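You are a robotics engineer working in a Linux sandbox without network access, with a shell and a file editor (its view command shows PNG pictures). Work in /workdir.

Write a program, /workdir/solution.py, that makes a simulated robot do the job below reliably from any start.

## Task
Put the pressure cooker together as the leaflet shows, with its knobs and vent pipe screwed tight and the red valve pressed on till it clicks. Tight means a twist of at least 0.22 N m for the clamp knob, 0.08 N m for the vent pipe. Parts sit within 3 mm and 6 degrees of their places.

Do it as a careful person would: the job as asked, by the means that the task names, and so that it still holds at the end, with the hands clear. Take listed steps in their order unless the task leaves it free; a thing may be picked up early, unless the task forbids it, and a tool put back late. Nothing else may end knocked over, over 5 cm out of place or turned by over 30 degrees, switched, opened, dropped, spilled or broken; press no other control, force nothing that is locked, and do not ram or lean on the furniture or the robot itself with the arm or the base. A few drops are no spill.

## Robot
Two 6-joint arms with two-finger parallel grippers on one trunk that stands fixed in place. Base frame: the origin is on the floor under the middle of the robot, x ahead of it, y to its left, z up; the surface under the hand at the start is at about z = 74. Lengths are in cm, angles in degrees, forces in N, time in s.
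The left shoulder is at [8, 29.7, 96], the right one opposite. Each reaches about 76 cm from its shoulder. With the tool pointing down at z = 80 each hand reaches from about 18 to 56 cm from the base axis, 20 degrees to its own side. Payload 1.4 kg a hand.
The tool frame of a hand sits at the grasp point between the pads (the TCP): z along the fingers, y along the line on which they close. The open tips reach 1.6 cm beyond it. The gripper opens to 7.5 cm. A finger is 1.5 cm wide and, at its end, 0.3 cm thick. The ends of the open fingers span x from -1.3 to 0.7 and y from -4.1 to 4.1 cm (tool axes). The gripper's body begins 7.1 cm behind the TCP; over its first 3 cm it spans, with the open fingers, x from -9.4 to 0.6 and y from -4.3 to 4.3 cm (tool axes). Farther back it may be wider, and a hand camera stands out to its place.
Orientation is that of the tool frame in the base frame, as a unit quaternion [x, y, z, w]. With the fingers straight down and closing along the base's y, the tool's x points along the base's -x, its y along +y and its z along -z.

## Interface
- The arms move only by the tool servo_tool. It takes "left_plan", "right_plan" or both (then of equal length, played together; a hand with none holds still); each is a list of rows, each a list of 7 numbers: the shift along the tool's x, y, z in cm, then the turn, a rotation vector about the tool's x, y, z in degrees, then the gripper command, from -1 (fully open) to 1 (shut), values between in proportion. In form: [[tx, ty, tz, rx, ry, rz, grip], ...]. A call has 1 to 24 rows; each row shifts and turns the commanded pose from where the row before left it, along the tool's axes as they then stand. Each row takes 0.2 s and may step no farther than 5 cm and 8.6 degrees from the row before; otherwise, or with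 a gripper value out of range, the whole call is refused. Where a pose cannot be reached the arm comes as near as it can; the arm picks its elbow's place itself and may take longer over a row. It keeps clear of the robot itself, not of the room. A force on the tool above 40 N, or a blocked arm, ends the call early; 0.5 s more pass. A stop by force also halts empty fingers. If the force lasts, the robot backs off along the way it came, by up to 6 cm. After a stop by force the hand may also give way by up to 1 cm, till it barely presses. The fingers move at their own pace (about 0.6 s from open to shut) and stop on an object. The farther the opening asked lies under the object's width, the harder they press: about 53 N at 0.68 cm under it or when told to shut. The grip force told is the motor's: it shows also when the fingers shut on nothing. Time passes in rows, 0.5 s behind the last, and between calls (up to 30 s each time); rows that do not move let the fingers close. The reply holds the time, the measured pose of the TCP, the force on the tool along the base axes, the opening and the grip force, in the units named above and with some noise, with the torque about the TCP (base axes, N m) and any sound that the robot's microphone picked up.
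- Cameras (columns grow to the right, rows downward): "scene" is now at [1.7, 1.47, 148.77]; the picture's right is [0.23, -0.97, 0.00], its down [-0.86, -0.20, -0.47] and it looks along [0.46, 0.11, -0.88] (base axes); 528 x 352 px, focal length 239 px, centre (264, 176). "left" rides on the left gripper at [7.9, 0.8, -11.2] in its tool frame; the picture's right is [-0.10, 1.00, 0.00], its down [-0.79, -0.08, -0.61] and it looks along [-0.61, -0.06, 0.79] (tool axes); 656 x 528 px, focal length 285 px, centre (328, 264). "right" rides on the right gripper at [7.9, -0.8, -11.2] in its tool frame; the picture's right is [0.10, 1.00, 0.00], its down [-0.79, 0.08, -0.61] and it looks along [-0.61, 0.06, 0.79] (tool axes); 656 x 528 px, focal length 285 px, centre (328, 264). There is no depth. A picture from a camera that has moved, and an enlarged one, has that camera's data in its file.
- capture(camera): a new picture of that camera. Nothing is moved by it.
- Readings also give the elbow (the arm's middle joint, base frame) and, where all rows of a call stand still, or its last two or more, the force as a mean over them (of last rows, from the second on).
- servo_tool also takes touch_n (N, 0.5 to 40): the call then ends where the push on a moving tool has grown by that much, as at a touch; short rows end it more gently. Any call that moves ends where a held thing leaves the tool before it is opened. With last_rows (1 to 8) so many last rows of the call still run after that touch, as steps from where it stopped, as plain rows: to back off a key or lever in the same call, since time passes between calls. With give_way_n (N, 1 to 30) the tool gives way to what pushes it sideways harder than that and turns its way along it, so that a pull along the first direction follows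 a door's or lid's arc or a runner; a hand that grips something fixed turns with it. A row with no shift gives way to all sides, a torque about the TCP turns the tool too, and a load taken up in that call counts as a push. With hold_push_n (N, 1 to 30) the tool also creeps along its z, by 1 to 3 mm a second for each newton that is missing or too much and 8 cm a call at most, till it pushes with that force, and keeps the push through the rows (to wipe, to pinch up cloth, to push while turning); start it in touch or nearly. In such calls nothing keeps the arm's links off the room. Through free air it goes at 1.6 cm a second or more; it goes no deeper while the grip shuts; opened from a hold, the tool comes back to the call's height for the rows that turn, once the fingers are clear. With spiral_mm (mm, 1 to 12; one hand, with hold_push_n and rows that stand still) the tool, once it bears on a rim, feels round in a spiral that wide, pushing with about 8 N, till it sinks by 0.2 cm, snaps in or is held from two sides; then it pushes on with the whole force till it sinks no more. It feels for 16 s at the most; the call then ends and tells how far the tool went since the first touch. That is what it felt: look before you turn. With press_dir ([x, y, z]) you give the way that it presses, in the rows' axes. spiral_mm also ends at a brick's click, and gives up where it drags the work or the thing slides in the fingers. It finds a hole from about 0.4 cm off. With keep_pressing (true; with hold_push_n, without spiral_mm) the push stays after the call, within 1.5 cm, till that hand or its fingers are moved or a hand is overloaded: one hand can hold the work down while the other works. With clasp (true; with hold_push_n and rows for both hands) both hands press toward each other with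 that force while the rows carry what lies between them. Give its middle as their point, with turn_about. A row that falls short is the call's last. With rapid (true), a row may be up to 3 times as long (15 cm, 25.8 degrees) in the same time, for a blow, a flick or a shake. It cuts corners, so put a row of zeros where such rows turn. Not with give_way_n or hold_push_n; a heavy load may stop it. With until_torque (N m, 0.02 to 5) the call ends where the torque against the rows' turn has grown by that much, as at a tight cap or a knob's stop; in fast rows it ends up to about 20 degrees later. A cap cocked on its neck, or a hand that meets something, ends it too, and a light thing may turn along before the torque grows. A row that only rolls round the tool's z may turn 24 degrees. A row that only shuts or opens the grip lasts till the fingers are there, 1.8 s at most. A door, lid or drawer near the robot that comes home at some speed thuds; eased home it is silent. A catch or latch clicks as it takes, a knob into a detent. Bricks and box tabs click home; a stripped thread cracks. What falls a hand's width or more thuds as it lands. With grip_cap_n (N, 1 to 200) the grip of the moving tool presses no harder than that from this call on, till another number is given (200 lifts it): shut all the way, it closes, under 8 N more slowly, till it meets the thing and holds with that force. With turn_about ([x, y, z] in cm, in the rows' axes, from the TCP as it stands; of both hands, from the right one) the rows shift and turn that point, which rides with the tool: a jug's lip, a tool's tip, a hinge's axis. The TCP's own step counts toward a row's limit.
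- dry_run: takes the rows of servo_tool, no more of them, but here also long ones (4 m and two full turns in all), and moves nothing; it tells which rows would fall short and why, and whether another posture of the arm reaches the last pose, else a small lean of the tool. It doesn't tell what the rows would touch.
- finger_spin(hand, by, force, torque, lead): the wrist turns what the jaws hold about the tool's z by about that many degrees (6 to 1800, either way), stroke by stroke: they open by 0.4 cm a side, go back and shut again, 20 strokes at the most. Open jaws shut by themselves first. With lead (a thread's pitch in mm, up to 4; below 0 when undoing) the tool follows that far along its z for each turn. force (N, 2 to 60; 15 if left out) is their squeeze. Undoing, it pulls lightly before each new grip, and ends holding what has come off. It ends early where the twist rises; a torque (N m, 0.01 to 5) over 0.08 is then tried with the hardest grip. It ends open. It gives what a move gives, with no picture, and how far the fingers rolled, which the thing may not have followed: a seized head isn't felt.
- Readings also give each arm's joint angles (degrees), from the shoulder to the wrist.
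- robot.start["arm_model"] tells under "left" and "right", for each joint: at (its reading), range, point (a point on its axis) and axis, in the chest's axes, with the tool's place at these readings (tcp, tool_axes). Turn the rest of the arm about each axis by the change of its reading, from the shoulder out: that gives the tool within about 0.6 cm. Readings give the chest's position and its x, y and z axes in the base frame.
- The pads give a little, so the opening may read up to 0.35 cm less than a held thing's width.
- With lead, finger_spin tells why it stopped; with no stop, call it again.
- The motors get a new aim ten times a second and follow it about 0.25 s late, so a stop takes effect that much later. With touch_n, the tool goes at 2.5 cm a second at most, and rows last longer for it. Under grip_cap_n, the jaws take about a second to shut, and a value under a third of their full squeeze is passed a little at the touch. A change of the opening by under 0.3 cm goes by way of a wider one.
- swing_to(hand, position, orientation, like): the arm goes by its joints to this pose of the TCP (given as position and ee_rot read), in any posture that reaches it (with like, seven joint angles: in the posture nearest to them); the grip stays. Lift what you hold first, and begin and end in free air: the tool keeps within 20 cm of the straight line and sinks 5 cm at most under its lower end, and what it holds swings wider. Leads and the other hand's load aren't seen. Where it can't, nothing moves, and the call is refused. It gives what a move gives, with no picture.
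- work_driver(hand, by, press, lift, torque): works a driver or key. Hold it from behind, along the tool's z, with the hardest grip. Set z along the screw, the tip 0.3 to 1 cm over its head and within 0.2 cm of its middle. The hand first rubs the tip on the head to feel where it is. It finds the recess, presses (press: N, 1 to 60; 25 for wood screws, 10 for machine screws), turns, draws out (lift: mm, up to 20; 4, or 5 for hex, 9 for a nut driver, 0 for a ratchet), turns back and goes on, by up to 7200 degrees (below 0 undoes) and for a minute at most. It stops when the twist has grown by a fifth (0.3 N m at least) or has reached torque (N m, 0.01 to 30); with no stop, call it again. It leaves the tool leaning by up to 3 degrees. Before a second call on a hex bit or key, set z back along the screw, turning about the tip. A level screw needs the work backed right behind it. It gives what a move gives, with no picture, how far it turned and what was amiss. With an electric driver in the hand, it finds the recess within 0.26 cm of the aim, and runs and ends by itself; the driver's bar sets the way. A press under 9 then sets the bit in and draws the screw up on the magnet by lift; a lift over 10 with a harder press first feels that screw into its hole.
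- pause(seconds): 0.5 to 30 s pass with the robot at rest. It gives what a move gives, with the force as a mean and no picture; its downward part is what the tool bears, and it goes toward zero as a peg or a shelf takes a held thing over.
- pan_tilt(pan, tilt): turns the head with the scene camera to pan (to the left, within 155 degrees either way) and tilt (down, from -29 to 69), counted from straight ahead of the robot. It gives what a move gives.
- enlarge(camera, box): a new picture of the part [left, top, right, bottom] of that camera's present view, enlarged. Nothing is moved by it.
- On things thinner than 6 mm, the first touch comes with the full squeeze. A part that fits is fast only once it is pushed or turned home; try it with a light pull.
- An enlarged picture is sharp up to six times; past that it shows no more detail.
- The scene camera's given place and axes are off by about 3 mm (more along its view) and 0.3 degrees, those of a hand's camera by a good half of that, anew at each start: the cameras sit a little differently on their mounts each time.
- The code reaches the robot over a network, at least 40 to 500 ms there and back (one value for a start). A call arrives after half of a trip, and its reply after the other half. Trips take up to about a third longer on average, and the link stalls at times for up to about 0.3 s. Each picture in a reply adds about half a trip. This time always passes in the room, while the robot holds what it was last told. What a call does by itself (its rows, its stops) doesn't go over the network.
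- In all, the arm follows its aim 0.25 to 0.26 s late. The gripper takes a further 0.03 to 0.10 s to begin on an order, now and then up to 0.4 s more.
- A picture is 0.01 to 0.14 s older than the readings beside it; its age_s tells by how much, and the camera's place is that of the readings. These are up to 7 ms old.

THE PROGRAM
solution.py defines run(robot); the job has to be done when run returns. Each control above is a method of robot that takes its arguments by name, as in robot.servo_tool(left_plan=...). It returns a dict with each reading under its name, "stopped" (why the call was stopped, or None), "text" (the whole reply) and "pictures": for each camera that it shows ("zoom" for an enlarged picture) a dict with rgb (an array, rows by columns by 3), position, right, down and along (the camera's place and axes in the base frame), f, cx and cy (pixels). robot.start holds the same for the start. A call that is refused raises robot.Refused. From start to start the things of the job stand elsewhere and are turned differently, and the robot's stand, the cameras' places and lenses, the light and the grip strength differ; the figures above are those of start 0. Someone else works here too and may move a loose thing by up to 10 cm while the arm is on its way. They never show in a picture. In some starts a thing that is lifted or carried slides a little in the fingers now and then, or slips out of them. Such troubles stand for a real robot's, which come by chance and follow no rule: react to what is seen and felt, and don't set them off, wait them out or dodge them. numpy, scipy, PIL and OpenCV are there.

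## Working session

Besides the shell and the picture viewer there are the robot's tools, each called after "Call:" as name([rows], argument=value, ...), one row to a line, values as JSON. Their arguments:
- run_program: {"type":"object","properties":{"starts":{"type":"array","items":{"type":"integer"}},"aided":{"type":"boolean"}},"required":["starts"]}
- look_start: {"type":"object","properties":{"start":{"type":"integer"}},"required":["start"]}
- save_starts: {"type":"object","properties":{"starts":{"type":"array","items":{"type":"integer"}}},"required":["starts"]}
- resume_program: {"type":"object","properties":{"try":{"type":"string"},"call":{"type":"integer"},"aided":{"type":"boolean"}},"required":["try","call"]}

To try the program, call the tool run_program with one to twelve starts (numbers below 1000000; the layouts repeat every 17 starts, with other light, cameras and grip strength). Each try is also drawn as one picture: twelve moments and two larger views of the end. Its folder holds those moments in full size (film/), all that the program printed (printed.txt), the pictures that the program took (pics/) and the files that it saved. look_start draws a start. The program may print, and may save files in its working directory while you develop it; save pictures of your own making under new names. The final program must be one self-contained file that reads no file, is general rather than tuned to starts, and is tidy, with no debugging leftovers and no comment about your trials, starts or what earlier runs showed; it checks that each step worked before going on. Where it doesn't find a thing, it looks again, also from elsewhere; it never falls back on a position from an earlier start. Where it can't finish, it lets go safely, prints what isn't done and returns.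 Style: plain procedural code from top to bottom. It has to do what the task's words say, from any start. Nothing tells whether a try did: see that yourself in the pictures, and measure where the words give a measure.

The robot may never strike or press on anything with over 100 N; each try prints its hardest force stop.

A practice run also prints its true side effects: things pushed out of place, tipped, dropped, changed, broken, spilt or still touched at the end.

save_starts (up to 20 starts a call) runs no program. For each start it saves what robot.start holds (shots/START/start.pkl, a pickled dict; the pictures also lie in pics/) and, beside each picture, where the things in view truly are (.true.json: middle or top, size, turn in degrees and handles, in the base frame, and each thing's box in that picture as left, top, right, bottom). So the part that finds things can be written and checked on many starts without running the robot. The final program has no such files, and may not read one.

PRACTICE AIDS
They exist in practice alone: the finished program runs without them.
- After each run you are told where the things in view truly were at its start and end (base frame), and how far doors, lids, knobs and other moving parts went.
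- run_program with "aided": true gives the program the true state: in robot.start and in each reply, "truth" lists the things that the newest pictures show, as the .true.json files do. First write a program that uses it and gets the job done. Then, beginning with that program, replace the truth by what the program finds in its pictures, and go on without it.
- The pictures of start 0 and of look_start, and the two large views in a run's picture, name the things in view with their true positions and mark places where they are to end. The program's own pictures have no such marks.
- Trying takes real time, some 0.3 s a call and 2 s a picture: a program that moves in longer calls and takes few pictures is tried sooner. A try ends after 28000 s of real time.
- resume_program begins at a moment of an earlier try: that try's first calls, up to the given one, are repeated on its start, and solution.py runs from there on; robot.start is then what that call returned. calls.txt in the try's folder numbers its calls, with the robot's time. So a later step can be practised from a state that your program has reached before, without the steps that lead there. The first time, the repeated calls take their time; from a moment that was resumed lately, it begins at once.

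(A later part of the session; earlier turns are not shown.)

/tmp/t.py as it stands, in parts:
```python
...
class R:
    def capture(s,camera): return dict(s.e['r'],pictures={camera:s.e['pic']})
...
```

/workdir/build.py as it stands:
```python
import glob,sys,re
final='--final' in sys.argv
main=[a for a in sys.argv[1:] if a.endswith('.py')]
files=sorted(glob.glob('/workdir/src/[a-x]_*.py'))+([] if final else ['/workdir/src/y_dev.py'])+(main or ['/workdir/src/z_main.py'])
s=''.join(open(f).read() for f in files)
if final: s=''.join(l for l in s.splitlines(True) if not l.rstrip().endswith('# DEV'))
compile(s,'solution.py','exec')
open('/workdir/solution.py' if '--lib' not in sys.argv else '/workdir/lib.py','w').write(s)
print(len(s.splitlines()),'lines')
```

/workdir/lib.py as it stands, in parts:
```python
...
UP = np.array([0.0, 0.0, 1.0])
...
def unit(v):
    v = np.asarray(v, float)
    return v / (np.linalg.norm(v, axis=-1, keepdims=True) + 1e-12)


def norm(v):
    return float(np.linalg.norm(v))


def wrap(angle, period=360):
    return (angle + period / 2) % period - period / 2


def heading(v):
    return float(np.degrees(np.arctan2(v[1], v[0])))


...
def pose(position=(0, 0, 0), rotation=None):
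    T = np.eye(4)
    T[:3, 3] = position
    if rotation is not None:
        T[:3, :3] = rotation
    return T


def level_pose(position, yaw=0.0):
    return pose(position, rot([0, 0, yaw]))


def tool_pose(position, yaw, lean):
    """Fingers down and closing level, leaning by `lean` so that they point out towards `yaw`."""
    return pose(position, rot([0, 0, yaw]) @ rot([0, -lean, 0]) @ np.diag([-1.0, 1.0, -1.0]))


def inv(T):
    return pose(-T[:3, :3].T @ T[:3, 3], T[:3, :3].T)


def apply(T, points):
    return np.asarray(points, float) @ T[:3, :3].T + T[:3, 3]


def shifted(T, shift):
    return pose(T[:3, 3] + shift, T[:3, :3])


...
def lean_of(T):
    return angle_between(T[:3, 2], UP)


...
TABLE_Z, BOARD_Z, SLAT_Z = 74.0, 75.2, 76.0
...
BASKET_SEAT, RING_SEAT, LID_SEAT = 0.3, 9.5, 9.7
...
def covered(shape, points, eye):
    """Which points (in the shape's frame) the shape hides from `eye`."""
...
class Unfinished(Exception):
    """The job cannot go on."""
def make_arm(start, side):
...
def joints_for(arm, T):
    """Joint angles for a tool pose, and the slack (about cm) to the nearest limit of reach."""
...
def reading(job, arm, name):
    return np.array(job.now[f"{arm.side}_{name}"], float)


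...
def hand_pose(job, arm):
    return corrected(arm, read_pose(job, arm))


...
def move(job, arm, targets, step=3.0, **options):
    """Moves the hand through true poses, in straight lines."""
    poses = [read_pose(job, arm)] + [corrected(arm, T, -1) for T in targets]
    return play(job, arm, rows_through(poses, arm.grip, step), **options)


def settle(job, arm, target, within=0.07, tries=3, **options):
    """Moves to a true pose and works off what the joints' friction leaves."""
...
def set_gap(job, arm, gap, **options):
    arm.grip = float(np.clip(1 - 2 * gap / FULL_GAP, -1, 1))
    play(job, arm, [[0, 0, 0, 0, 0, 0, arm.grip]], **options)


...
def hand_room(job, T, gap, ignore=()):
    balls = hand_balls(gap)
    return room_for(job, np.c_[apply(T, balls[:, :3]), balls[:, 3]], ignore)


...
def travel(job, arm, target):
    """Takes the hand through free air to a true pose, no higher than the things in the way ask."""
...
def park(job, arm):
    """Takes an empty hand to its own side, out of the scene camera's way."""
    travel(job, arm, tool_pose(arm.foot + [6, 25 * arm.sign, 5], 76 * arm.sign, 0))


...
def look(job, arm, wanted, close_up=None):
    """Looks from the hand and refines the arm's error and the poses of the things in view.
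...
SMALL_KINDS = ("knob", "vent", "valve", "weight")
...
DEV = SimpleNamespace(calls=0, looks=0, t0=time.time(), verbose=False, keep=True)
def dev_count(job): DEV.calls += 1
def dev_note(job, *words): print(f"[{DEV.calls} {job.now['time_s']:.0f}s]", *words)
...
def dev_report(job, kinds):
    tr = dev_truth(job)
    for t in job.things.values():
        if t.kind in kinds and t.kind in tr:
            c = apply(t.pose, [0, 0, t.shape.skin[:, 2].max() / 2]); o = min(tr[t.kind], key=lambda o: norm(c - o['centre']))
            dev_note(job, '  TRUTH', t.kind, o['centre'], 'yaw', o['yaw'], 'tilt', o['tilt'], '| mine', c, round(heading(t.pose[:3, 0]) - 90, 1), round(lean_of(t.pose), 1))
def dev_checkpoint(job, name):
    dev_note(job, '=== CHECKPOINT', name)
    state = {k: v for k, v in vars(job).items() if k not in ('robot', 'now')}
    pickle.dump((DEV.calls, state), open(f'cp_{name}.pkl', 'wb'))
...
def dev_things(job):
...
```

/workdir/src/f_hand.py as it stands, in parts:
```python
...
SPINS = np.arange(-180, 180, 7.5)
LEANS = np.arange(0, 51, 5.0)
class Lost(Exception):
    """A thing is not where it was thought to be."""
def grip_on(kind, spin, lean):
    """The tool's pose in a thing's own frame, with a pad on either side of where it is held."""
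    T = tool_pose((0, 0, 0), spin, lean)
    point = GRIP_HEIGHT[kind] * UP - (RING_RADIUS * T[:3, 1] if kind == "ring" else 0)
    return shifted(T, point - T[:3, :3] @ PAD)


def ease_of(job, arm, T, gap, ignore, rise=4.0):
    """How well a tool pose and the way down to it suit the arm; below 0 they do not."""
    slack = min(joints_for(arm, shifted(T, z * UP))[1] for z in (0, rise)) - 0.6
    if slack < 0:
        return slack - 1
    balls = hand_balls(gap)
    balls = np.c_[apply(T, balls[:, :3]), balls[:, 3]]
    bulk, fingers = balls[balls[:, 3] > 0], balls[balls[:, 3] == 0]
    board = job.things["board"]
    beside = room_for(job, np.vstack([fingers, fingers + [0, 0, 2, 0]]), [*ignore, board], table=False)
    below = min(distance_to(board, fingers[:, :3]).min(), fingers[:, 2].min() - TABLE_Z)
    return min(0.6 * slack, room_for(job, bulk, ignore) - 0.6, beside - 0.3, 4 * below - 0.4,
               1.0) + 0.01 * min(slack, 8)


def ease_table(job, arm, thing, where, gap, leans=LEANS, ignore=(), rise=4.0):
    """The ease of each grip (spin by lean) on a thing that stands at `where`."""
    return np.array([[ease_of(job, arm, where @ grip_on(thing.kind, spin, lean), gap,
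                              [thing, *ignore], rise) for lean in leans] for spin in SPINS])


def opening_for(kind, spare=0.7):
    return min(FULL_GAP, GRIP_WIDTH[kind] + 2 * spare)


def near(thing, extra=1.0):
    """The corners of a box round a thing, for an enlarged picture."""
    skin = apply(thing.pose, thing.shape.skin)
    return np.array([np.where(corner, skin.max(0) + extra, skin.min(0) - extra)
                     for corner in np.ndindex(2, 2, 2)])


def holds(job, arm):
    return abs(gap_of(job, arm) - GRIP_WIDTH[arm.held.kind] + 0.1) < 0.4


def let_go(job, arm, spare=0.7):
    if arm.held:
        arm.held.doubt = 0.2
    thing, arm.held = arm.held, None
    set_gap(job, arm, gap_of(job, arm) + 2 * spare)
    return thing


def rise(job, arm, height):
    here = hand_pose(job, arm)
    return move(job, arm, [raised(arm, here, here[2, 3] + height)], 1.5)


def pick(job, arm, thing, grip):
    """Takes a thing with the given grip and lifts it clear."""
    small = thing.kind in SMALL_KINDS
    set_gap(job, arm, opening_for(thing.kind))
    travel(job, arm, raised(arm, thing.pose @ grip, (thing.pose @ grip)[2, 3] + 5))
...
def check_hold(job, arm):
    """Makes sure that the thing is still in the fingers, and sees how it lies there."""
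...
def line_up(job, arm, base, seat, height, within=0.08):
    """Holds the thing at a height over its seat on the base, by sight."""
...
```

```bash
cd /workdir && python3 - <<'EOF'
p='/workdir/src/f_hand.py'; s=open(p).read()
s=s.replace("np.vstack([fingers, fingers + [0, 0, 2, 0]]), [*ignore, board], table=False)","np.vstack([fingers + [0, 0, z, 0] for z in (0.7, 2.5)]),\n                      [*ignore, board], table=False)")
s=s.replace('''def ease_table(job, arm, thing, where, gap, leans=LEANS, ignore=(), rise=4.0):
    """The ease of each grip (spin by lean) on a thing that stands at `where`."""
    return np.array([[ease_of(job, arm, where @ grip_on(thing.kind, spin, lean), gap,
                              [thing, *ignore], rise) for lean in leans] for spin in SPINS])
''','''def ease_table(job, arm, thing, where, gap, leans=LEANS, ignore=(), rise=4.0):
    """The ease of each grip (spin by lean) on a thing that stands at `where`."""
    table = np.zeros((len(SPINS), len(leans)))
    for i, j in np.ndindex(table.shape):
        T = where @ grip_on(thing.kind, SPINS[i], leans[j])
        table[i, j] = ease_of(job, arm, T, gap, [thing, *ignore], rise)
        if table[i, j] > 0:
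            aside = abs(wrap(heading(T[:3, 1]) - 90 - heading(where[:3, 3] - arm.foot)))
            table[i, j] += 0.3 - 0.001 * aside - 0.003 * abs(180 - lean_of(T) - 15)
            table[i, j] *= 1 - 0.8 * hidden_share(job, thing, where, apply(T, arm.camera[:3, 3]))
    return table


def hidden_share(job, thing, where, eye):
    """How much of a small thing at `where` the other things hide from the eye."""
    if thing.kind not in SMALL_KINDS:
        return 0.0
    across = unit(np.cross(eye - where[:3, 3], UP))
    points = np.array([apply(where, z * UP) + s * across for z in (0.5, 1.5) for s in (-0.7, 0, 0.7)])
    hidden = np.zeros(len(points), bool)
    for other in job.things.values():
        if other is not thing and norm(other.pose[:3, 3] - where[:3, 3]) < other.shape.size + 8:
            back = inv(other.pose)
            hidden |= covered(other.shape, apply(back, points), apply(back, eye))
    return hidden.mean()


def best_grip(thing, here, there, leans=LEANS):
    """The ease of the best grip for both ends of a carry, that grip, and the spin on the way."""
    if thing.kind == "lid":
        both = np.minimum(here, there) + 0.1 * (here + there)
        i, j = np.unravel_index(both.argmax(), both.shape)
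        return min(here[i, j], there[i, j]), grip_on("lid", SPINS[i], leans[j]), level_pose((0, 0, 0))
    j = np.argmax(np.minimum(here.max(0), there.max(0)) + 0.1 * (here.max(0) + there.max(0)))
    first, last = SPINS[here[:, j].argmax()], SPINS[there[:, j].argmax()]
    return (min(here[:, j].max(), there[:, j].max()), grip_on(thing.kind, first, leans[j]),
            level_pose((0, 0, 0), last - first))
''')
open(p,'w').write(s)
EOF
cat > src/h_steps.py <<'EOF'


# ---------------------------------------------------------------- the steps of the job

def draw_pot(job, arm, goal):
    """Slides the pot over the board, with the shut fingers hooked inside its rim."""
    pot = job.things["pot"]
    set_gap(job, arm, 0)
    for _ in range(4):
        if norm(goal - pot.pose[:3, 3]) < 1.2:
            return
        for height in (4, 2.5):
            way = goal - pot.pose[:3, 3]
            inside = pot.pose[:3, 3] + 3.5 * unit(way) + (RING_SEAT - 0.8) * UP
            hooks = [tool_pose(inside, heading(inside - arm.foot), lean) for lean in LEANS[2:]]
            hook = next((T for T in hooks if joints_for(arm, shifted(T, 4 * UP))[1] > 1), hooks[-1])
            travel(job, arm, shifted(hook, height * UP))
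            pot.doubt = max(pot.doubt, 0.4)
            if not look(job, arm, [pot]):
                raise Lost(pot)
        free = next((d for d in np.arange(0, 6, 0.1) if hand_room(job, shifted(hook, d * unit(way)), 0) < 0.1), 4)
        if move(job, arm, [hook], 1.0, touch_n=10):
            raise Lost(pot)
        end = shifted(hook, way + free * unit(way))
        move(job, arm, [end], 0.8)
        settle(job, arm, end, 0.3)
        pot.pose, pot.doubt = shifted(pot.pose, (hand_pose(job, arm)[:3, 3] - end[:3, 3] + way) * [1, 1, 0]), 0.8
        back = shifted(hand_pose(job, arm), -2 * unit(way))
        move(job, arm, [back, shifted(back, 5 * UP)], 1.5)
        if not look(job, arm, [pot]):
            raise Lost(pot)
        dev_report(job, ["pot"])  # DEV


def fetch(job, arm, thing, base, seat, height):
    """Picks a thing up and holds it at a height over its seat on the base."""
    here = ease_table(job, arm, thing, thing.pose, opening_for(thing.kind))
    there = ease_table(job, arm, thing, base.pose @ seat, opening_for(thing.kind, 0.4), rise=height + 0.5)
    ease, grip, spin = best_grip(thing, here, there)
    dev_note(job, "plan", thing.kind, round(ease, 2), "yaw", round(heading((thing.pose @ grip)[:3, 1]) - 90), "lean", round(180 - lean_of(grip)), "to yaw", round(heading((base.pose @ seat @ spin @ grip)[:3, 1]) - 90))  # DEV
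    if ease < 0:
        raise Unfinished(f"no grip for the {thing.kind}")
    pick(job, arm, thing, grip)
    travel(job, arm, shifted(base.pose @ seat @ spin, (height + 1) * UP) @ inv(arm.hold))
    thing.doubt, base.doubt = 0.25, max(base.doubt, 0.3)
    if not look(job, arm, [thing, base]):
        check_hold(job, arm)
        raise Lost(base)
    line_up(job, arm, base, seat, height)


def lower(job, arm, base, seat, height):
    """Lowers the held thing straight down to a height over its seat; gives the height reached."""
    over = (arm.held.pose[:3, 3] - (base.pose @ seat)[:3, 3])[2]
    move(job, arm, [shifted(hand_pose(job, arm), (height - over) * UP)], 0.4, touch_n=8)
    return (arm.held.pose[:3, 3] - (base.pose @ seat)[:3, 3])[2]
EOF
cat > exp/m1.py <<'EOF'


def run(robot):
    job = SimpleNamespace(robot=robot, now=robot.start, arms={s: make_arm(robot.start, s) for s in ("left", "right")})
    L, R = job.arms["left"], job.arms["right"]
    job.things = {}
    park(job, L); park(job, R)
    job.now = robot.pan_tilt(pan=10, tilt=54); dev_count(job)
    job.now = {**job.now, **robot.capture(camera="scene")}; dev_count(job)
    job.things = dev_things(job)
    T = job.things
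    print(list(T))
    pot = T["pot"]
    goal = np.array([max(T["board"].pose[0, 3] - 8.7, 48), 6.5, BOARD_Z])
    draw_pot(job, L, goal)
    park(job, L)
    dev_checkpoint(job, "pot")
    for name, arm, seat, heights in (("basket", R, BASKET_SEAT, (10.5, 2)), ("ring", R, RING_SEAT, (1.5, 0.7)), ("lid", L, LID_SEAT, (3.0,))):
        seat = pose(seat * UP)
        fetch(job, arm, T[name], pot, seat, heights[0])
        for h in heights[1:]:
            line_up(job, arm, pot, seat, h)
        dev_report(job, [name, "pot"])
        dev_note(job, "lowered to", lower(job, arm, pot, seat, -0.2), reading(job, arm, "wrist_force"))
        look(job, arm, [T[name], pot]); dev_report(job, [name, "pot"])
        let_go(job, arm)
        T[name].on = pot
        rise(job, arm, 4)
        look(job, arm, [T[name], pot]); dev_report(job, [name, "pot"])
        if name == "ring": park(job, R)
        dev_checkpoint(job, name)
EOF
python3 build.py exp/m1.py
```

```text
1084 lines
```

Call:
run_program(starts=[4,2], aided=true)

```text
start 4: the program ran to its end; ended at 180 s after 152 calls; force stops 0; side effects: none; picture: runs/008_start4/film.png
truly, at the start (base frame, cm): pressure cooker pot middle [51.5, 5.1, 81.5], turned -90.0 degrees; steamer basket middle [40.5, -16.9, 79.1], turned -90.0 degrees; sealing ring middle [57.0, -28.9, 76.4], turned -90.0 degrees; pressure cooker lid middle [56.0, 33.6, 77.9], turned -90.0 degrees; pressure weight middle [30.7, 20.6, 75.4], turned -55.0 degrees; clamp knob middle [35.8, 43.3, 76.5], turned -54.0 degrees; clamp knob middle [33.3, 37.7, 76.5], turned -52.0 degrees; vent pipe middle [31.0, 30.3, 76.0], turned -118.0 degrees; safety valve middle [30.1, 1.2, 75.0], turned -110.0 degrees; draining board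 middle [49.5, 3.1, 75.0], turned -90.0 degrees
truly, at the end (base frame, cm): pressure cooker pot middle [48.1, 6.3, 81.5], turned -91.0 degrees; sealing ring middle [48.1, 6.3, 85.1], turned -49.0 degrees; pressure cooker lid middle [48.5, 6.1, 88.7], turned -94.0 degrees; pressure weight middle [30.7, 20.6, 75.4], turned -55.0 degrees; clamp knob middle [33.3, 37.7, 76.5], turned -52.0 degrees; vent pipe middle [31.0, 30.3, 76.0], turned -118.0 degrees; draining board middle [49.5, 3.1, 75.0], turned -90.0 degrees; cooker leaflet middle [80.3, 1.0, 87.3], turned -87.0 degrees
.38  0.3   5.46] lean 30.03416959146412
[126 152s] travel [48.15  6.94 94.3 ] via 97 lack 0.0
[128 157s] look OK 2 hand [-0.1   0.03 -0.05] [ 0.12  0.47 -0.34] pot:0.77/32(0.16) ring:0.78/3(0.16) lid:0.76/339(0.15) board:0.87/47
[128 157s] line_up lid 3.0 miss [-0.55  0.57  0.69] [ 0.98  0.68 -0.48]
[132 161s] look OK 2 hand [ 0.   -0.03  0.02] [0.01 0.01 0.01] pot:0.62/39 ring:0.86/8 lid:0.75/339 board:0.87/41
[132 161s] line_up lid 3.0 miss [ 0.24 -0.14  0.05] [-0.06 -0.14  0.47]
[136 164s] look OK 2 hand [-0.04  0.03 -0.02] [ 0.11  0.21 -0.05] pot:0.73/41 ring:0.86/6 lid:0.75/339 board:0.87/43
[136 164s] line_up lid 3.0 miss [-0.11  0.17 -0.03] [ 0.21  0.36 -0.47]
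[140 168s] look OK 2 hand [ 0.01 -0.01  0.02] [-0.03 -0.01  0.03] pot:0.61/40 ring:0.86/9 lid:0.75/339 board:0.87/41
[140 168s] line_up lid 3.0 miss [ 0.29 -0.11  0.27] [-0.35 -0.26  0.19]
[143 170s] look OK 2 hand [-0.01  0.03  0.03] [0.04 0.06 0.01] pot:0.68/39(0.10) ring:0.85/8(0.12) lid:0.75/339 board:0.87/42
[143 170s] line_up lid 3.0 miss [-0.    0.13  0.02] [-0.16  0.19 -0.15]
[147 174s] look OK 2 hand [-0.02  0.05 -0.07] [-0.07 -0.05 -0.11] pot:0.76/38(0.19) ring:0.84/8(0.17) lid:0.75/339 board:0.87/42
[147 174s]   TRUTH pot [48.1, 6.3, 81.5] yaw -91.0 tilt 0 | mine [48.72  6.25 81.44] -93.5 0.0
[147 174s]   TRUTH lid [48.4, 6.5, 90.5] yaw -93.0 tilt 0 | mine [48.59  6.47 90.49] -93.1 0.1
[148 177s] call 8 [48.79  6.63 91.79] F [-0.6 -0.7 -4. ] T [ 0.11 -0.08  0.04] gap 3.11 stopped in row 7 (left hand): the force on the tool changed by as much as was asked; the commanded pose now lies on the row's line, as far along as the tool got ["stopped in row 7 (left hand): the force on the tool changed by as much as was asked; the commanded pose now lies on the row's line, as far along as the tool got"]
[148 177s] lowered to 1.5181000814361738 [-0.6 -0.7 -4. ]
[149 177s] look OK 3 hand [ 0.03 -0.05  0.01] [-0.06 -0.1  -0.07] pot:0.65/58 ring:0.81/8 lid:0.72/343(0.72) board:0.87/45
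[149 177s]   TRUTH pot [48.1, 6.3, 81.5] yaw -91.0 tilt 0 | mine [48.74  6.32 81.44] -93.4 0.0
[149 177s]   TRUTH lid [48.8, 6.3, 89.3] yaw -94.0 tilt 8 | mine [49.    6.36 89.19] -94.1 7.3
[152 180s] look FAIL 8 hand [ 0.08  0.08 -0.05] [-0.05  0.16 -0.08] pot:0.70/34 lid:0.41/301(0.22) board:0.87/60
[152 180s]   TRUTH pot [48.1, 6.3, 81.5] yaw -91.0 tilt 0 | mine [48.74  6.32 81.44] -93.4 0.0
[152 180s]   TRUTH lid [48.5, 6.1, 88.7] yaw -94.0 tilt 7 | mine [49.    6.36 89.19] -94.1 7.3
[152 180s] === CHECKPOINT lid

start 2: the program crashed; ended at 101 s after 78 calls; force stops 0; side effects: none; picture: runs/008_start2/film.png
truly, at the start (base frame, cm): pressure cooker pot middle [55.0, 1.6, 81.5], turned -90.0 degrees; steamer basket middle [44.0, -20.4, 79.1], turned -90.0 degrees; sealing ring middle [60.5, -32.4, 76.4], turned -90.0 degrees; pressure cooker lid middle [59.5, 30.1, 77.9], turned -90.0 degrees; pressure weight middle [38.3, 36.4, 76.6], turned -122.0 degrees; clamp knob middle [40.0, 43.3, 76.5], turned 18.0 degrees; clamp knob middle [36.3, 21.4, 76.5], turned 50.0 degrees; vent pipe middle [39.4, 15.5, 77.2], turned -22.0 degrees; safety valve middle [37.5, 11.6, 76.1], turned 140.0 degrees; draining board middle [53.0, -0.4, 75.0], turned -90.0 degrees
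truly, at the end (base frame, cm): pressure cooker pot middle [48.5, 6.2, 81.5], turned -90.0 degrees; steamer basket middle [48.6, 6.2, 79.6], turned -67.0 degrees; sealing ring middle [60.2, -30.6, 76.4], turned -73.0 degrees; pressure cooker lid middle [59.5, 30.1, 77.9], turned -90.0 degrees; pressure weight middle [38.3, 36.4, 76.6], turned -122.0 degrees; clamp knob middle [40.0, 43.3, 76.5], turned 18.0 degrees; clamp knob middle [36.3, 21.4, 76.5], turned 50.0 degrees; vent pipe middle [39.4, 15.5, 77.2], turned -22.0 degrees; safety valve middle [37.5, 11.6, 76.1], turned 140.0 degrees; draining board middle [53.0, -0.4, 75.0], turned -90.0 degrees; serving tray middle [2.1, 82.1, 75.0], turned 0.0 degrees; cooker leaflet middle [84.2, -4.5, 87.3], turned -90.0 degrees
,
       [-7.37, -2.48,  0.8 ],
       [-6.67, -4.01,  0.8 ],
       [-5.65, -5.35,  0.8 ],
       [-4.37, -6.44,  0.8 ],
       [-2.88, -7.23,  0.8 ],
       [-1.26, -7.68,  0.8 ],
       [ 0.42, -7.77,  0.8 ],
       [ 2.08, -7.5 ,  0.8 ],
       [ 3.64, -6.87,  0.8 ],
       [ 5.04, -5.93,  0.8 ],
       [ 6.19, -4.71,  0.8 ],
       [ 7.06, -3.27,  0.8 ],
       [ 7.6 , -1.67,  0.8 ],
       [ 7.78, -0.  ,  0.8 ],
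       [ 7.6 ,  1.67,  0.  ],
       [ 7.06,  3.27,  0.  ],
       [ 6.19,  4.71,  0.  ],
       [ 5.04,  5.93,  0.  ],
       [ 3.64,  6.87,  0.  ],
       [ 2.08,  7.5 ,  0.  ],
       [ 0.42,  7.77,  0.  ],
       [-1.26,  7.68,  0.  ],
       [-2.88,  7.23,  0.  ],
       [-4.37,  6.44,  0.  ],
       [-5.65,  5.35,  0.  ],
       [-6.67,  4.01,  0.  ],
       [-7.37,  2.48,  0.  ],
       [-7.73,  0.84,  0.  ],
       [-7.73, -0.84,  0.  ],
       [-7.37, -2.48,  0.  ],
       [-6.67, -4.01,  0.  ],
       [-5.65, -5.35,  0.  ],
       [-4.37, -6.44,  0.  ],
       [-2.88, -7.23,  0.  ],
       [-1.26, -7.68,  0.  ],
       [ 0.42, -7.77,  0.  ],
       [ 2.08, -7.5 ,  0.  ],
       [ 3.64, -6.87,  0.  ],
       [ 5.04, -5.93,  0.  ],
       [ 6.19, -4.71,  0.  ],
       [ 7.06, -3.27,  0.  ],
       [ 7.6 , -1.67,  0.  ],
       [ 7.78, -0.  ,  0.  ],
       [ 8.42,  1.73,  0.  ],
       [ 7.9 ,  3.39,  0.  ],
       [ 7.06,  4.91,  0.  ],
       [ 5.93,  6.23,  0.  ],
       [ 4.55,  7.3 ,  0.  ],
       [ 2.99,  8.06,  0.  ],
       [ 1.3 ,  8.5 ,  0.  ],
       [-0.44,  8.59,  0.  ],
       [-2.16,  8.33,  0.  ],
       [-3.79,  7.72,  0.  ],
       [-5.26,  6.8 ,  0.  ],
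       [-6.53,  5.6 ,  0.  ],
       [-7.52,  4.17,  0.  ],
       [-8.21,  2.57,  0.  ],
       [-8.56,  0.87,  0.  ],
       [-8.56, -0.87,  0.  ],
       [-8.21, -2.57,  0.  ],
       [-7.52, -4.17,  0.  ],
       [-6.53, -5.6 ,  0.  ],
       [-5.26, -6.8 ,  0.  ],
       [-3.79, -7.72,  0.  ],
       [-2.16, -8.33,  0.  ],
       [-0.44, -8.59,  0.  ],
       [ 1.3 , -8.5 ,  0.  ],
       [ 2.99, -8.06,  0.  ],
       [ 4.55, -7.3 ,  0.  ],
       [ 5.93, -6.23,  0.  ],
       [ 7.06, -4.91,  0.  ],
       [ 7.9 , -3.39,  0.  ],
       [ 8.42, -1.73,  0.  ],
       [ 8.6 , -0.  ,  0.  ]]), size=np.float64(8.637129152675675)), pose=array([[  1.  ,   0.  ,   0.  ,  61.42],
       [ -0.  ,   1.  ,   0.  , -32.55],
       [ -0.  ,  -0.  ,   1.  ,  78.9 ],
       [  0.  ,   0.  ,   0.  ,   1.  ]]), doubt=0.6, on=None, score=np.float64(0.8291251958439356), seen=237)
```

```bash
cd /workdir && cut -c1-230 runs/008_start4/printed.txt | head -110; ls runs/008_start4 runs/008_start4/looks
```

```text
[0 0s] travel [ 12.    55.01 101.  ] via 0 lack 0.0
[1 4s] travel [ 12.   -54.99 101.  ] via 0 lack 0.0
['pot', 'basket', 'ring', 'lid', 'weight', 'knob0', 'knob1', 'vent', 'valve', 'board']
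[5 10s] travel [48.25  6.4  87.9 ] via 91 lack 0.0
[8 17s] look OK 8 hand [-0.1   0.31 -0.09] [0.17 0.97 4.24] pot:0.79/324(0.22) basket:0.85/97(0.19) ring:0.86/128(0.23) board:0.86/44
[8 17s] travel [48.45  6.32 86.4 ] via 0 lack 0.0
[10 20s] look OK 2 hand [0.09 0.07 0.01] [ 0.08 -0.1   0.32] pot:0.79/311 basket:0.84/91 ring:0.85/104 board:0.85/35
[15 27s] look OK 2 hand [-0.09  0.13 -0.  ] [ 0.16  0.04 -0.15] pot:0.80/290(0.28) basket:0.83/149 ring:0.86/52(0.12) valve:0.83/43 board:0.87/101
[15 27s]   TRUTH pot [48.1, 6.3, 81.5] yaw -91.0 tilt 0 | mine [48.17  6.3  81.49] -90.7 0.0
[15 27s] travel [ 12.    55.01 101.  ] via 0 lack 0.0
[16 33s] === CHECKPOINT pot
[16 33s] plan basket 1.28 yaw 23 lean 40 to yaw 44
[17 34s] travel [ 40.1  -17.13  87.64] via 0 lack 0.0
[19 38s] look OK 5 hand [-0.23 -0.38 -0.66] [-1.49  1.58  1.03] pot:0.85/193(0.10) basket:0.79/276(0.15) ring:0.85/249(0.15) lid:0.73/28 board:0.86/64
[22 42s] look OK 2 hand [0.07 0.   0.04] [-0.03  0.   -0.  ] pot:0.84/202 basket:0.76/263 ring:0.85/236 lid:0.70/28 board:0.87/48
[26 46s] look OK 2 hand [0.03 0.05 0.  ] [ 0.   -0.04  0.02] pot:0.81/178 basket:0.76/253 ring:0.84/194 lid:0.62/28 board:0.87/40
[27 47s]   TRUTH basket [40.5, -16.9, 79.1] yaw -90.0 tilt 0 | mine [ 40.46 -17.    79.09] -90.0 0.0
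[29 49s] picked basket gap 2.08
[30 49s] look OK 2 hand [-0.04 -0.02 -0.06] [0.01 0.15 0.02] pot:0.83/220 basket:0.77/229(0.21) ring:0.85/180 lid:0.72/32 board:0.87/42
[30 49s] hold [-0.61 -0.07  7.44] lean 39.84870282024366
[30 49s] travel [47.54  6.08 94.43] via 97 lack 0.0
[32 53s] look OK 2 hand [ 0.1  -0.08  0.02] [-0.18 -0.05 -0.1 ] pot:0.81/39(0.17) basket:0.76/230(0.15) lid:0.83/8 knob:0.85/40(0.16) knob:0.86/34(0.16) board:0.86/47
[32 53s] line_up basket 10.5 miss [ 0.01 -0.02  1.12] [-0.75  0.19  0.  ]
[36 56s] look OK 2 hand [ 0.02 -0.01 -0.1 ] [-0.19  0.1   0.01] pot:0.82/50 basket:0.76/230(0.11) lid:0.81/10 knob:0.85/40 knob:0.86/34 board:0.87/47
[36 56s] line_up basket 10.5 miss [-0.01  0.01 -0.06] [-0.1  -0.11 -0.  ]
[36 56s] line_up basket 2 miss [-0.01  0.01  8.44] [-0.1  -0.11 -0.  ]
[40 62s] look OK 2 hand [ 0.13 -0.04  0.12] [-0.12 -0.01 -0.21] pot:0.80/345 basket:0.84/134(0.23) knob:0.86/40 knob:0.87/23 board:0.87/8
[40 62s] line_up basket 2 miss [0.27 0.04 0.13] [ 0.24 -0.32 -0.  ]
[44 65s] look OK 2 hand [ 0.02 -0.01 -0.02] [-0.05  0.05 -0.05] pot:0.80/340 basket:0.85/127 knob:0.84/40 knob:0.87/25 board:0.87/9
[44 65s] line_up basket 2 miss [-0.04 -0.05 -0.07] [-0.04  0.22 -0.  ]
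[44 65s]   TRUTH pot [48.1, 6.3, 81.5] yaw -91.0 tilt 0 | mine [48.16  6.29 81.49] -91.2 0.0
[44 65s]   TRUTH basket [48.0, 6.2, 81.4] yaw -69.0 tilt 1 | mine [48.14  6.24 81.33] -69.2 0.2
[45 68s] lowered to 0.08088706805025936 [-0.3  1.3  4.2]
[46 68s] look OK 2 hand [-0.05  0.01  0.03] [-0.06  0.08 -0.14] pot:0.80/326 basket:0.80/34 knob:0.86/40 knob:0.87/18 board:0.80/11
[46 68s]   TRUTH pot [48.1, 6.3, 81.5] yaw -91.0 tilt 0 | mine [48.11  6.28 81.49] -91.3 0.0
[46 68s]   TRUTH basket [48.2, 6.4, 79.6] yaw -69.0 tilt 0 | mine [48.32  6.43 79.56] -69.3 0.5
[49 70s] look OK 2 hand [ 0.01 -0.   -0.04] [-0.02 -0.05 -0.05] pot:0.81/328 basket:0.85/166(0.11) lid:0.81/4 knob:0.85/40 knob:0.87/22 board:0.87/21
[49 70s]   TRUTH pot [48.1, 6.3, 81.5] yaw -91.0 tilt 0 | mine [48.11  6.29 81.49] -91.3 0.0
[49 70s]   TRUTH basket [48.3, 6.4, 79.6] yaw -69.0 tilt 0 | mine [48.4   6.51 79.56] -69.3 0.5
[49 70s] === CHECKPOINT basket
[49 70s] plan ring 0.59 yaw -75 lean 0 to yaw -39
[50 73s] travel [ 49.06 -30.96  82.98] via 91 lack 0.0
[52 78s] look OK 2 hand [0.73 0.09 0.02] [-0.12 -1.15  0.59] ring:0.85/307(0.26) board:0.83/63
[56 82s] look OK 2 hand [ 0.22 -0.2  -0.09] [ 0.08 -0.28  0.18] ring:0.83/298 board:0.81/55
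[60 85s] look OK 2 hand [ 0.15 -0.03 -0.05] [0.15 0.04 0.34] ring:0.83/249(0.10) board:0.79/33
[61 86s]   TRUTH ring [57.0, -28.9, 76.4] yaw -90.0 tilt 0 | mine [ 57.38 -29.24  76.27] -90.0 0.0
[63 88s] picked ring gap 0.76
[64 88s] look OK 2 hand [ 0.04  0.   -0.18] [-0.09 -0.02 -0.1 ] ring:0.80/235(0.22) board:0.84/55
[64 88s] hold [-7.75 -2.02  2.05] lean 0.6494148194139484
[64 88s] travel [43.05  0.08 89.24] via 94 lack 0.0
[66 93s] look OK 8 hand [-0.28  0.11  0.04] [ 0.39 -0.17 -0.22] pot:0.82/191(0.21) basket:0.84/152(0.14) ring:0.83/235(0.31) board:0.87/83
[66 93s] line_up ring 1.5 miss [0.18 0.08 1.59] [ 0.48 -0.49  0.  ]
[70 97s] look OK 2 hand [-0.13  0.01  0.12] [ 0.06 -0.54 -0.16] pot:0.80/187(0.29) basket:0.81/163(0.15) ring:0.83/237(0.18) board:0.86/77
[70 97s] line_up ring 1.5 miss [-0.19 -0.09  0.3 ] [-0.48 -0.97  0.  ]
[73 99s] look OK 2 hand [-0.08  0.05  0.01] [ 0.02 -0.07  0.03] pot:0.81/163 basket:0.81/162 ring:0.84/239(0.10) board:0.86/75
[73 99s] line_up ring 1.5 miss [-0.06  0.06  0.03] [-0.03  0.13  0.  ]
[77 102s] look OK 2 hand [-0.04  0.02 -0.  ] [ 0.02 -0.02 -0.08] pot:0.79/137 basket:0.81/163 ring:0.85/238 board:0.86/74
[77 102s] line_up ring 1.5 miss [-0.09  0.01 -0.1 ] [0.1  0.31 0.  ]
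[81 106s] look OK 2 hand [-0.06  0.06  0.09] [ 0.21 -0.27 -0.04] pot:0.81/181 basket:0.82/150 ring:0.83/237(0.18) board:0.85/73
[81 106s] line_up ring 1.5 miss [0.22 0.12 0.52] [ 0.42 -0.85 -0.  ]
[85 109s] look OK 2 hand [-0.04  0.04 -0.03] [-0.03  0.04  0.01] pot:0.77/142 basket:0.82/170 ring:0.84/239(0.11) board:0.87/77
[85 109s] line_up ring 0.7 miss [-0.12 -0.1   0.44] [-0.09  0.91  0.  ]
[88 111s] look OK 2 hand [ 0.01 -0.01 -0.02] [-0.05 -0.08 -0.14] pot:0.71/138 basket:0.83/162 ring:0.85/237 board:0.86/71
[88 111s] line_up ring 0.7 miss [ 0.07 -0.1   0.06] [ 0.2  -0.19 -0.  ]
[92 114s] look OK 2 hand [-0.06  0.03  0.02] [ 0.05 -0.14  0.04] pot:0.76/137 basket:0.83/159 ring:0.85/236 board:0.87/71
[92 114s] line_up ring 0.7 miss [ 0.14 -0.05 -0.17] [-0.43 -0.73 -0.  ]
[96 118s] look OK 2 hand [-0.04  0.01 -0.01] [-0.02 -0.11 -0.01] pot:0.76/139 basket:0.81/163 ring:0.84/231 board:0.86/74
[96 118s] line_up ring 0.7 miss [-0.05 -0.07 -0.09] [-0.46 -0.08  0.  ]
[100 120s] look OK 2 hand [-0.    0.02  0.04] [ 0.12 -0.17 -0.06] pot:0.78/136 basket:0.82/150 ring:0.84/230(0.15) board:0.86/70
[100 120s] line_up ring 0.7 miss [0.07 0.13 0.36] [ 1.26  0.07 -0.  ]
[104 124s] look OK 2 hand [-0.01  0.   -0.03] [ 0.01 -0.07 -0.11] pot:0.79/130 basket:0.82/167 ring:0.84/227 board:0.86/73
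[104 124s]   TRUTH pot [48.1, 6.3, 81.5] yaw -91.0 tilt 0 | mine [48.5   6.6  81.45] -93.0 0.0
[104 124s]   TRUTH ring [48.6, 6.3, 85.6] yaw -53.0 tilt 1 | mine [48.58  6.43 85.64] -54.3 0.5
[105 125s] lowered to -0.052099921418189865 [2.8 1.6 4.7]
[106 125s] look OK 2 hand [-0.02 -0.01  0.05] [-0.08 -0.1  -0.03] pot:0.76/129 basket:0.81/167 ring:0.85/208(0.45) board:0.86/70
[106 125s]   TRUTH pot [48.1, 6.3, 81.5] yaw -91.0 tilt 0 | mine [48.49  6.62 81.45] -93.0 0.0
[106 125s]   TRUTH ring [48.5, 6.3, 85.4] yaw -53.0 tilt 2 | mine [48.53  6.46 85.46] -54.3 2.1
[109 128s] look OK 2 hand [-0.05  0.06  0.05] [ 0.34 -0.01 -0.07] pot:0.79/205 basket:0.83/157(0.12) ring:0.86/298 board:0.83/85
[109 128s]   TRUTH pot [48.1, 6.3, 81.5] yaw -91.0 tilt 0 | mine [48.52  6.62 81.44] -93.0 0.0
[109 128s]   TRUTH ring [48.5, 6.3, 85.3] yaw -53.0 tilt 2 | mine [48.57  6.53 85.45] -54.2 2.0
[109 128s] travel [ 12.   -54.99 101.  ] via 0 lack 0.0
[111 135s] === CHECKPOINT ring
[111 135s] plan lid 1.32 yaw -15 lean 30 to yaw -18
[112 137s] travel [55.47 33.77 85.63] via 0 lack 0.0
[114 142s] look OK 2 hand [ 0.14 -0.22  0.18] [-0.8   0.03 -0.15] lid:0.69/321(0.13) board:0.87/56
[118 145s] look OK 2 hand [ 0.04 -0.01 -0.01] [-0.21  0.   -0.06] lid:0.73/339 board:0.87/55
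[120 147s] look OK 2 hand [ 0.08  0.03 -0.  ] [-0.06  0.11  0.03] lid:0.74/345 board:0.87/52
[123 150s]   TRUTH lid [56.0, 33.6, 77.9] yaw -90.0 tilt 0 | mine [56.02 33.62 77.95] -90.0 0.0
[125 152s] picked lid gap 3.11
[126 152s] look OK 2 hand [-0.05 -0.08 -0.12] [-0.13  0.3  -0.13] lid:0.72/340(0.33) board:0.85/41
[126 152s] hold [-0.38  0.3   5.46] lean 30.03416959146412
[126 152s] travel [48.15  6.94 94.3 ] via 97 lack 0.0
[128 157s] look OK 2 hand [-0.1   0.03 -0.05] [ 0.12  0.47 -0.34] pot:0.77/32(0.16) ring:0.78/3(0.16) lid:0.76/339(0.15) board:0.87/47
[128 157s] line_up lid 3.0 miss [-0.55  0.57  0.69] [ 0.98  0.68 -0.48]
[132 161s] look OK 2 hand [ 0.   -0.03  0.02] [0.01 0.01 0.01] pot:0.62/39 ring:0.86/8 lid:0.75/339 board:0.87/41
[132 161s] line_up lid 3.0 miss [ 0.24 -0.14  0.05] [-0.06 -0.14  0.47]
[136 164s] look OK 2 hand [-0.04  0.03 -0.02] [ 0.11  0.21 -0.05] pot:0.73/41 ring:0.86/6 lid:0.75/339 board:0.87/43
[136 164s] line_up lid 3.0 miss [-0.11  0.17 -0.03] [ 0.21  0.36 -0.47]
[140 168s] look OK 2 hand [ 0.01 -0.01  0.02] [-0.03 -0.01  0.03] pot:0.61/40 ring:0.86/9 lid:0.75/339 board:0.87/41
[140 168s] line_up lid 3.0 miss [ 0.29 -0.11  0.27] [-0.35 -0.26  0.19]
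[143 170s] look OK 2 hand [-0.01  0.03  0.03] [0.04 0.06 0.01] pot:0.68/39(0.10) ring:0.85/8(0.12) lid:0.75/339 board:0.87/42
[143 170s] line_up lid 3.0 miss [-0.    0.13  0.02] [-0.16  0.19 -0.15]
[147 174s] look OK 2 hand [-0.02  0.05 -0.07] [-0.07 -0.05 -0.11] pot:0.76/38(0.19) ring:0.84/8(0.17) lid:0.75/339 board:0.87/42
[147 174s]   TRUTH pot [48.1, 6.3, 81.5] yaw -91.0 tilt 0 | mine [48.72  6.25 81.44] -93.5 0.0
[147 174s]   TRUTH lid [48.4, 6.5, 90.5] yaw -93.0 tilt 0 | mine [48.59  6.47 90.49] -93.1 0.1
[148 177s] call 8 [48.79  6.63 91.79] F [-0.6 -0.7 -4. ] T [ 0.11 -0.08  0.04] gap 3.11 stopped in row 7 (left hand): the force on the tool changed by as much as was asked; the commanded pose now lies on the row's line, as far alo
[148 177s] lowered to 1.5181000814361738 [-0.6 -0.7 -4. ]
[149 177s] look OK 3 hand [ 0.03 -0.05  0.01] [-0.06 -0.1  -0.07] pot:0.65/58 ring:0.81/8 lid:0.72/343(0.72) board:0.87/45
[149 177s]   TRUTH pot [48.1, 6.3, 81.5] yaw -91.0 tilt 0 | mine [48.74  6.32 81.44] -93.4 0.0
[149 177s]   TRUTH lid [48.8, 6.3, 89.3] yaw -94.0 tilt 8 | mine [49.    6.36 89.19] -94.1 7.3
runs/008_start4:
calls.txt
cp_basket.pkl
cp_lid.pkl
cp_pot.pkl
cp_ring.pkl
film
film.png
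looks
pics
printed.txt
solution.py

runs/008_start4/looks:
0008_left.jpg
0010_left.jpg
0015_left.jpg
0019_right.jpg
0022_right.jpg
0026_right.jpg
0030_right.jpg
0032_right.jpg
0036_right.jpg
0040_right.jpg
0044_right.jpg
0046_right.jpg
0049_right.jpg
0052_right.jpg
0056_right.jpg
0060_right.jpg
0064_right.jpg
0066_right.jpg
0070_right.jpg
0073_right.jpg
0077_right.jpg
0081_right.jpg
0085_right.jpg
0088_right.jpg
0092_right.jpg
0096_right.jpg
0100_right.jpg
0104_right.jpg
0106_right.jpg
0109_right.jpg
0114_left.jpg
0118_left.jpg
0120_left.jpg
0126_left.jpg
0128_left.jpg
0132_left.jpg
0136_left.jpg
0140_left.jpg
0143_left.jpg
0147_left.jpg
0149_left.jpg
0152_left.jpg
```

```bash
cd /workdir && cut -c1-230 runs/008_start2/printed.txt | head -70
```

```text
[0 0s] travel [ 12.    54.99 100.99] via 0 lack 0.0
[1 4s] travel [ 12.   -55.01 100.99] via 0 lack 0.0
['pot', 'basket', 'ring', 'lid', 'weight', 'knob0', 'knob1', 'vent', 'valve', 'board']
[5 10s] travel [52.13  3.61 87.9 ] via 91 lack 0.0
[8 17s] look OK 5 hand [-0.14  0.34 -0.05] [-0.01 -0.57 -3.35] pot:0.80/345 basket:0.85/104 ring:0.84/124 board:0.85/50
[8 17s] travel [52.16  3.59 86.4 ] via 0 lack 0.0
[10 19s] look OK 2 hand [ 0.02  0.1  -0.07] [-0.08 -0.11  0.16] pot:0.79/347 basket:0.86/84 ring:0.83/125 board:0.82/31
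[15 27s] look OK 2 hand [-0.01  0.07  0.12] [-0.19  0.    0.09] pot:0.81/331(0.44) basket:0.85/131 ring:0.83/82 lid:0.66/108 vent:0.87/35 valve:0.87/33 board:0.87/123
[15 27s]   TRUTH pot [48.5, 6.2, 81.5] yaw -90.0 tilt 0 | mine [48.45  6.22 81.53] -89.8 0.0
[15 27s] travel [ 12.    54.99 100.99] via 0 lack 0.0
[16 32s] === CHECKPOINT pot
[16 32s] plan basket 1.28 yaw 15 lean 45 to yaw 38
[17 34s] travel [ 43.42 -20.56  87.59] via 0 lack 0.0
[19 38s] look OK 2 hand [-0.2   0.1   0.64] [ 1.31 -1.28  0.06] pot:0.82/193 basket:0.84/212(0.14) ring:0.86/242 board:0.87/48
[23 43s] look OK 2 hand [ 0.02 -0.04 -0.02] [-0.15  0.04 -0.17] pot:0.77/173 basket:0.79/266 ring:0.86/230 board:0.89/46
[27 46s] look OK 2 hand [-0.07 -0.05 -0.02] [-0.01 -0.15 -0.04] pot:0.82/125 basket:0.79/254 ring:0.85/200 board:0.85/41
[28 48s]   TRUTH basket [44.0, -20.4, 79.1] yaw -90.0 tilt 0 | mine [ 43.98 -20.46  79.11] -90.0 0.0
[30 50s] picked basket gap 2.05
[31 50s] look OK 2 hand [-0.01 -0.01 -0.03] [-0.05  0.16 -0.04] pot:0.80/186 basket:0.81/238(0.13) ring:0.86/166 board:0.88/31
[31 50s] hold [-0.47 -0.09  7.4 ] lean 44.979610584981685
[31 50s] travel [47.98  6.11 94.43] via 97 lack 0.0
[33 54s] look OK 2 hand [-0.02  0.25 -0.75] [-0.44  0.04 -0.04] pot:0.84/34(0.41) basket:0.79/238(0.79) weight:0.85/40 knob:0.86/38 board:0.86/30
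[33 54s] line_up basket 10.5 miss [-0.14  0.49  0.8 ] [-0.79 -0.03  0.  ]
[37 57s] look OK 2 hand [ 0.05 -0.03 -0.07] [-0.16 -0.06 -0.1 ] pot:0.82/49 basket:0.78/238(0.10) weight:0.84/32 knob:0.87/37 board:0.87/31
[37 57s] line_up basket 10.5 miss [ 0.2   0.05 -0.07] [ 0.3 -0.2  0. ]
[41 60s] look OK 2 hand [ 0.03 -0.    0.  ] [ 0.03 -0.07 -0.04] pot:0.84/51 basket:0.78/238 weight:0.84/40 knob:0.87/37 vent:0.85/12 board:0.87/31
[41 60s] line_up basket 10.5 miss [-0.03 -0.14 -0.01] [-0.07  0.21  0.  ]
[43 62s] look OK 2 hand [ 0.03 -0.01  0.01] [-0.01 -0.07 -0.06] pot:0.84/51 basket:0.78/238 weight:0.84/33 knob:0.87/37 vent:0.86/9 board:0.87/32
[43 62s] line_up basket 10.5 miss [ 0.05 -0.13  0.  ] [-0.03  0.04  0.  ]
[47 64s] look OK 2 hand [-0.    0.01  0.02] [-0.01 -0.07  0.04] pot:0.82/46 basket:0.79/238 weight:0.84/32 knob:0.86/37 board:0.87/32
[47 64s] line_up basket 10.5 miss [0.05 0.05 0.05] [ 0.02 -0.19  0.  ]
[47 64s] line_up basket 2 miss [0.05 0.05 8.55] [ 0.02 -0.19  0.  ]
[50 70s] look OK 2 hand [-0.02  0.07  0.01] [-0.17  0.02  0.  ] pot:0.84/383 basket:0.87/117 weight:0.86/28 knob:0.85/36 vent:0.85/72 valve:0.86/29 board:0.87/8
[50 70s] line_up basket 2 miss [ 0.03  0.1  -0.03] [ 0.06 -0.2   0.  ]
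[54 73s] look OK 2 hand [ 0.    0.   -0.05] [-0.04  0.04 -0.01] pot:0.84/392 basket:0.86/104 weight:0.87/28 knob:0.85/36 vent:0.86/72 valve:0.85/30 board:0.85/9
[54 73s] line_up basket 2 miss [-0.11 -0.1  -0.3 ] [-0.09  0.23 -0.  ]
[57 75s] look OK 2 hand [ 0.    0.   -0.05] [-0.05  0.01 -0.02] pot:0.84/385 basket:0.86/117 weight:0.87/27 knob:0.86/36 vent:0.86/72 valve:0.86/29 board:0.86/8
[57 75s] line_up basket 2 miss [ 0.02  0.01 -0.03] [0.06 0.07 0.  ]
[57 75s]   TRUTH pot [48.5, 6.2, 81.5] yaw -90.0 tilt 0 | mine [48.45  6.03 81.55] -90.0 0.0
[57 75s]   TRUTH basket [48.5, 6.1, 81.4] yaw -67.0 tilt 0 | mine [48.47  6.04 81.42] -67.5 0.1
[58 77s] lowered to 0.056791110002109235 [-1.3 -0.9 -0.3]
[59 77s] look FAIL 8 hand [ 0.02 -0.    0.08] [-0.    0.03 -0.  ] pot:0.82/331 weight:0.85/25 knob:0.86/35 vent:0.86/78 valve:0.86/32 board:0.86/16
[59 77s]   TRUTH pot [48.5, 6.2, 81.5] yaw -90.0 tilt 0 | mine [48.45  6.03 81.55] -90.0 0.0
[59 77s]   TRUTH basket [48.5, 6.2, 79.6] yaw -67.0 tilt 0 | mine [48.5   6.1  79.54] -67.5 0.1
[62 81s] look OK 2 hand [0.02 0.   0.03] [-0.04 -0.08 -0.04] pot:0.84/359 basket:0.86/148(0.19) weight:0.85/23 knob:0.87/36 vent:0.86/71 board:0.86/11
[62 81s]   TRUTH pot [48.5, 6.2, 81.5] yaw -90.0 tilt 0 | mine [48.44  6.04 81.55] -90.1 0.0
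[62 81s]   TRUTH basket [48.6, 6.2, 79.6] yaw -67.0 tilt 0 | mine [48.65  6.19 79.56] -67.7 0.1
[62 81s] === CHECKPOINT basket
[62 81s] plan ring 0.59 yaw -90 lean 0 to yaw -45
[63 84s] travel [ 52.36 -32.33  82.99] via 91 lack 0.0
[65 89s] look OK 3 hand [ 0.65 -0.48 -0.22] [ 0.21 -0.91 -0.24] ring:0.85/309(0.64) board:0.77/72
[69 93s] look OK 2 hand [ 0.22  0.   -0.1 ] [ 0.29 -0.15  0.  ] ring:0.84/295(0.19) board:0.78/63
[73 96s] look OK 2 hand [ 0.11 -0.05 -0.11] [ 0.13 -0.25 -0.05] ring:0.83/237 board:0.74/22
[76 99s]   TRUTH ring [60.5, -32.4, 76.4] yaw -90.0 tilt 0 | mine [ 61.43 -32.47  76.38] -90.0 0.0
[78 101s] picked ring gap 0.0
Traceback (most recent call last):
  File "solution.py", line 1073, in run
    fetch(job, arm, T[name], pot, seat, heights[0])
    ~~~~~^^^^^^^^^^^^^^^^^^^^^^^^^^^^^^^^^^^^^^^^^^
  File "solution.py", line 982, in fetch
    pick(job, arm, thing, grip)
    ~~~~^^^^^^^^^^^^^^^^^^^^^^^
  File "solution.py", line 903, in pick
    check_hold(job, arm)
    ~~~~~~~~~~^^^^^^^^^^
  File "solution.py", line 914, in check_hold
```

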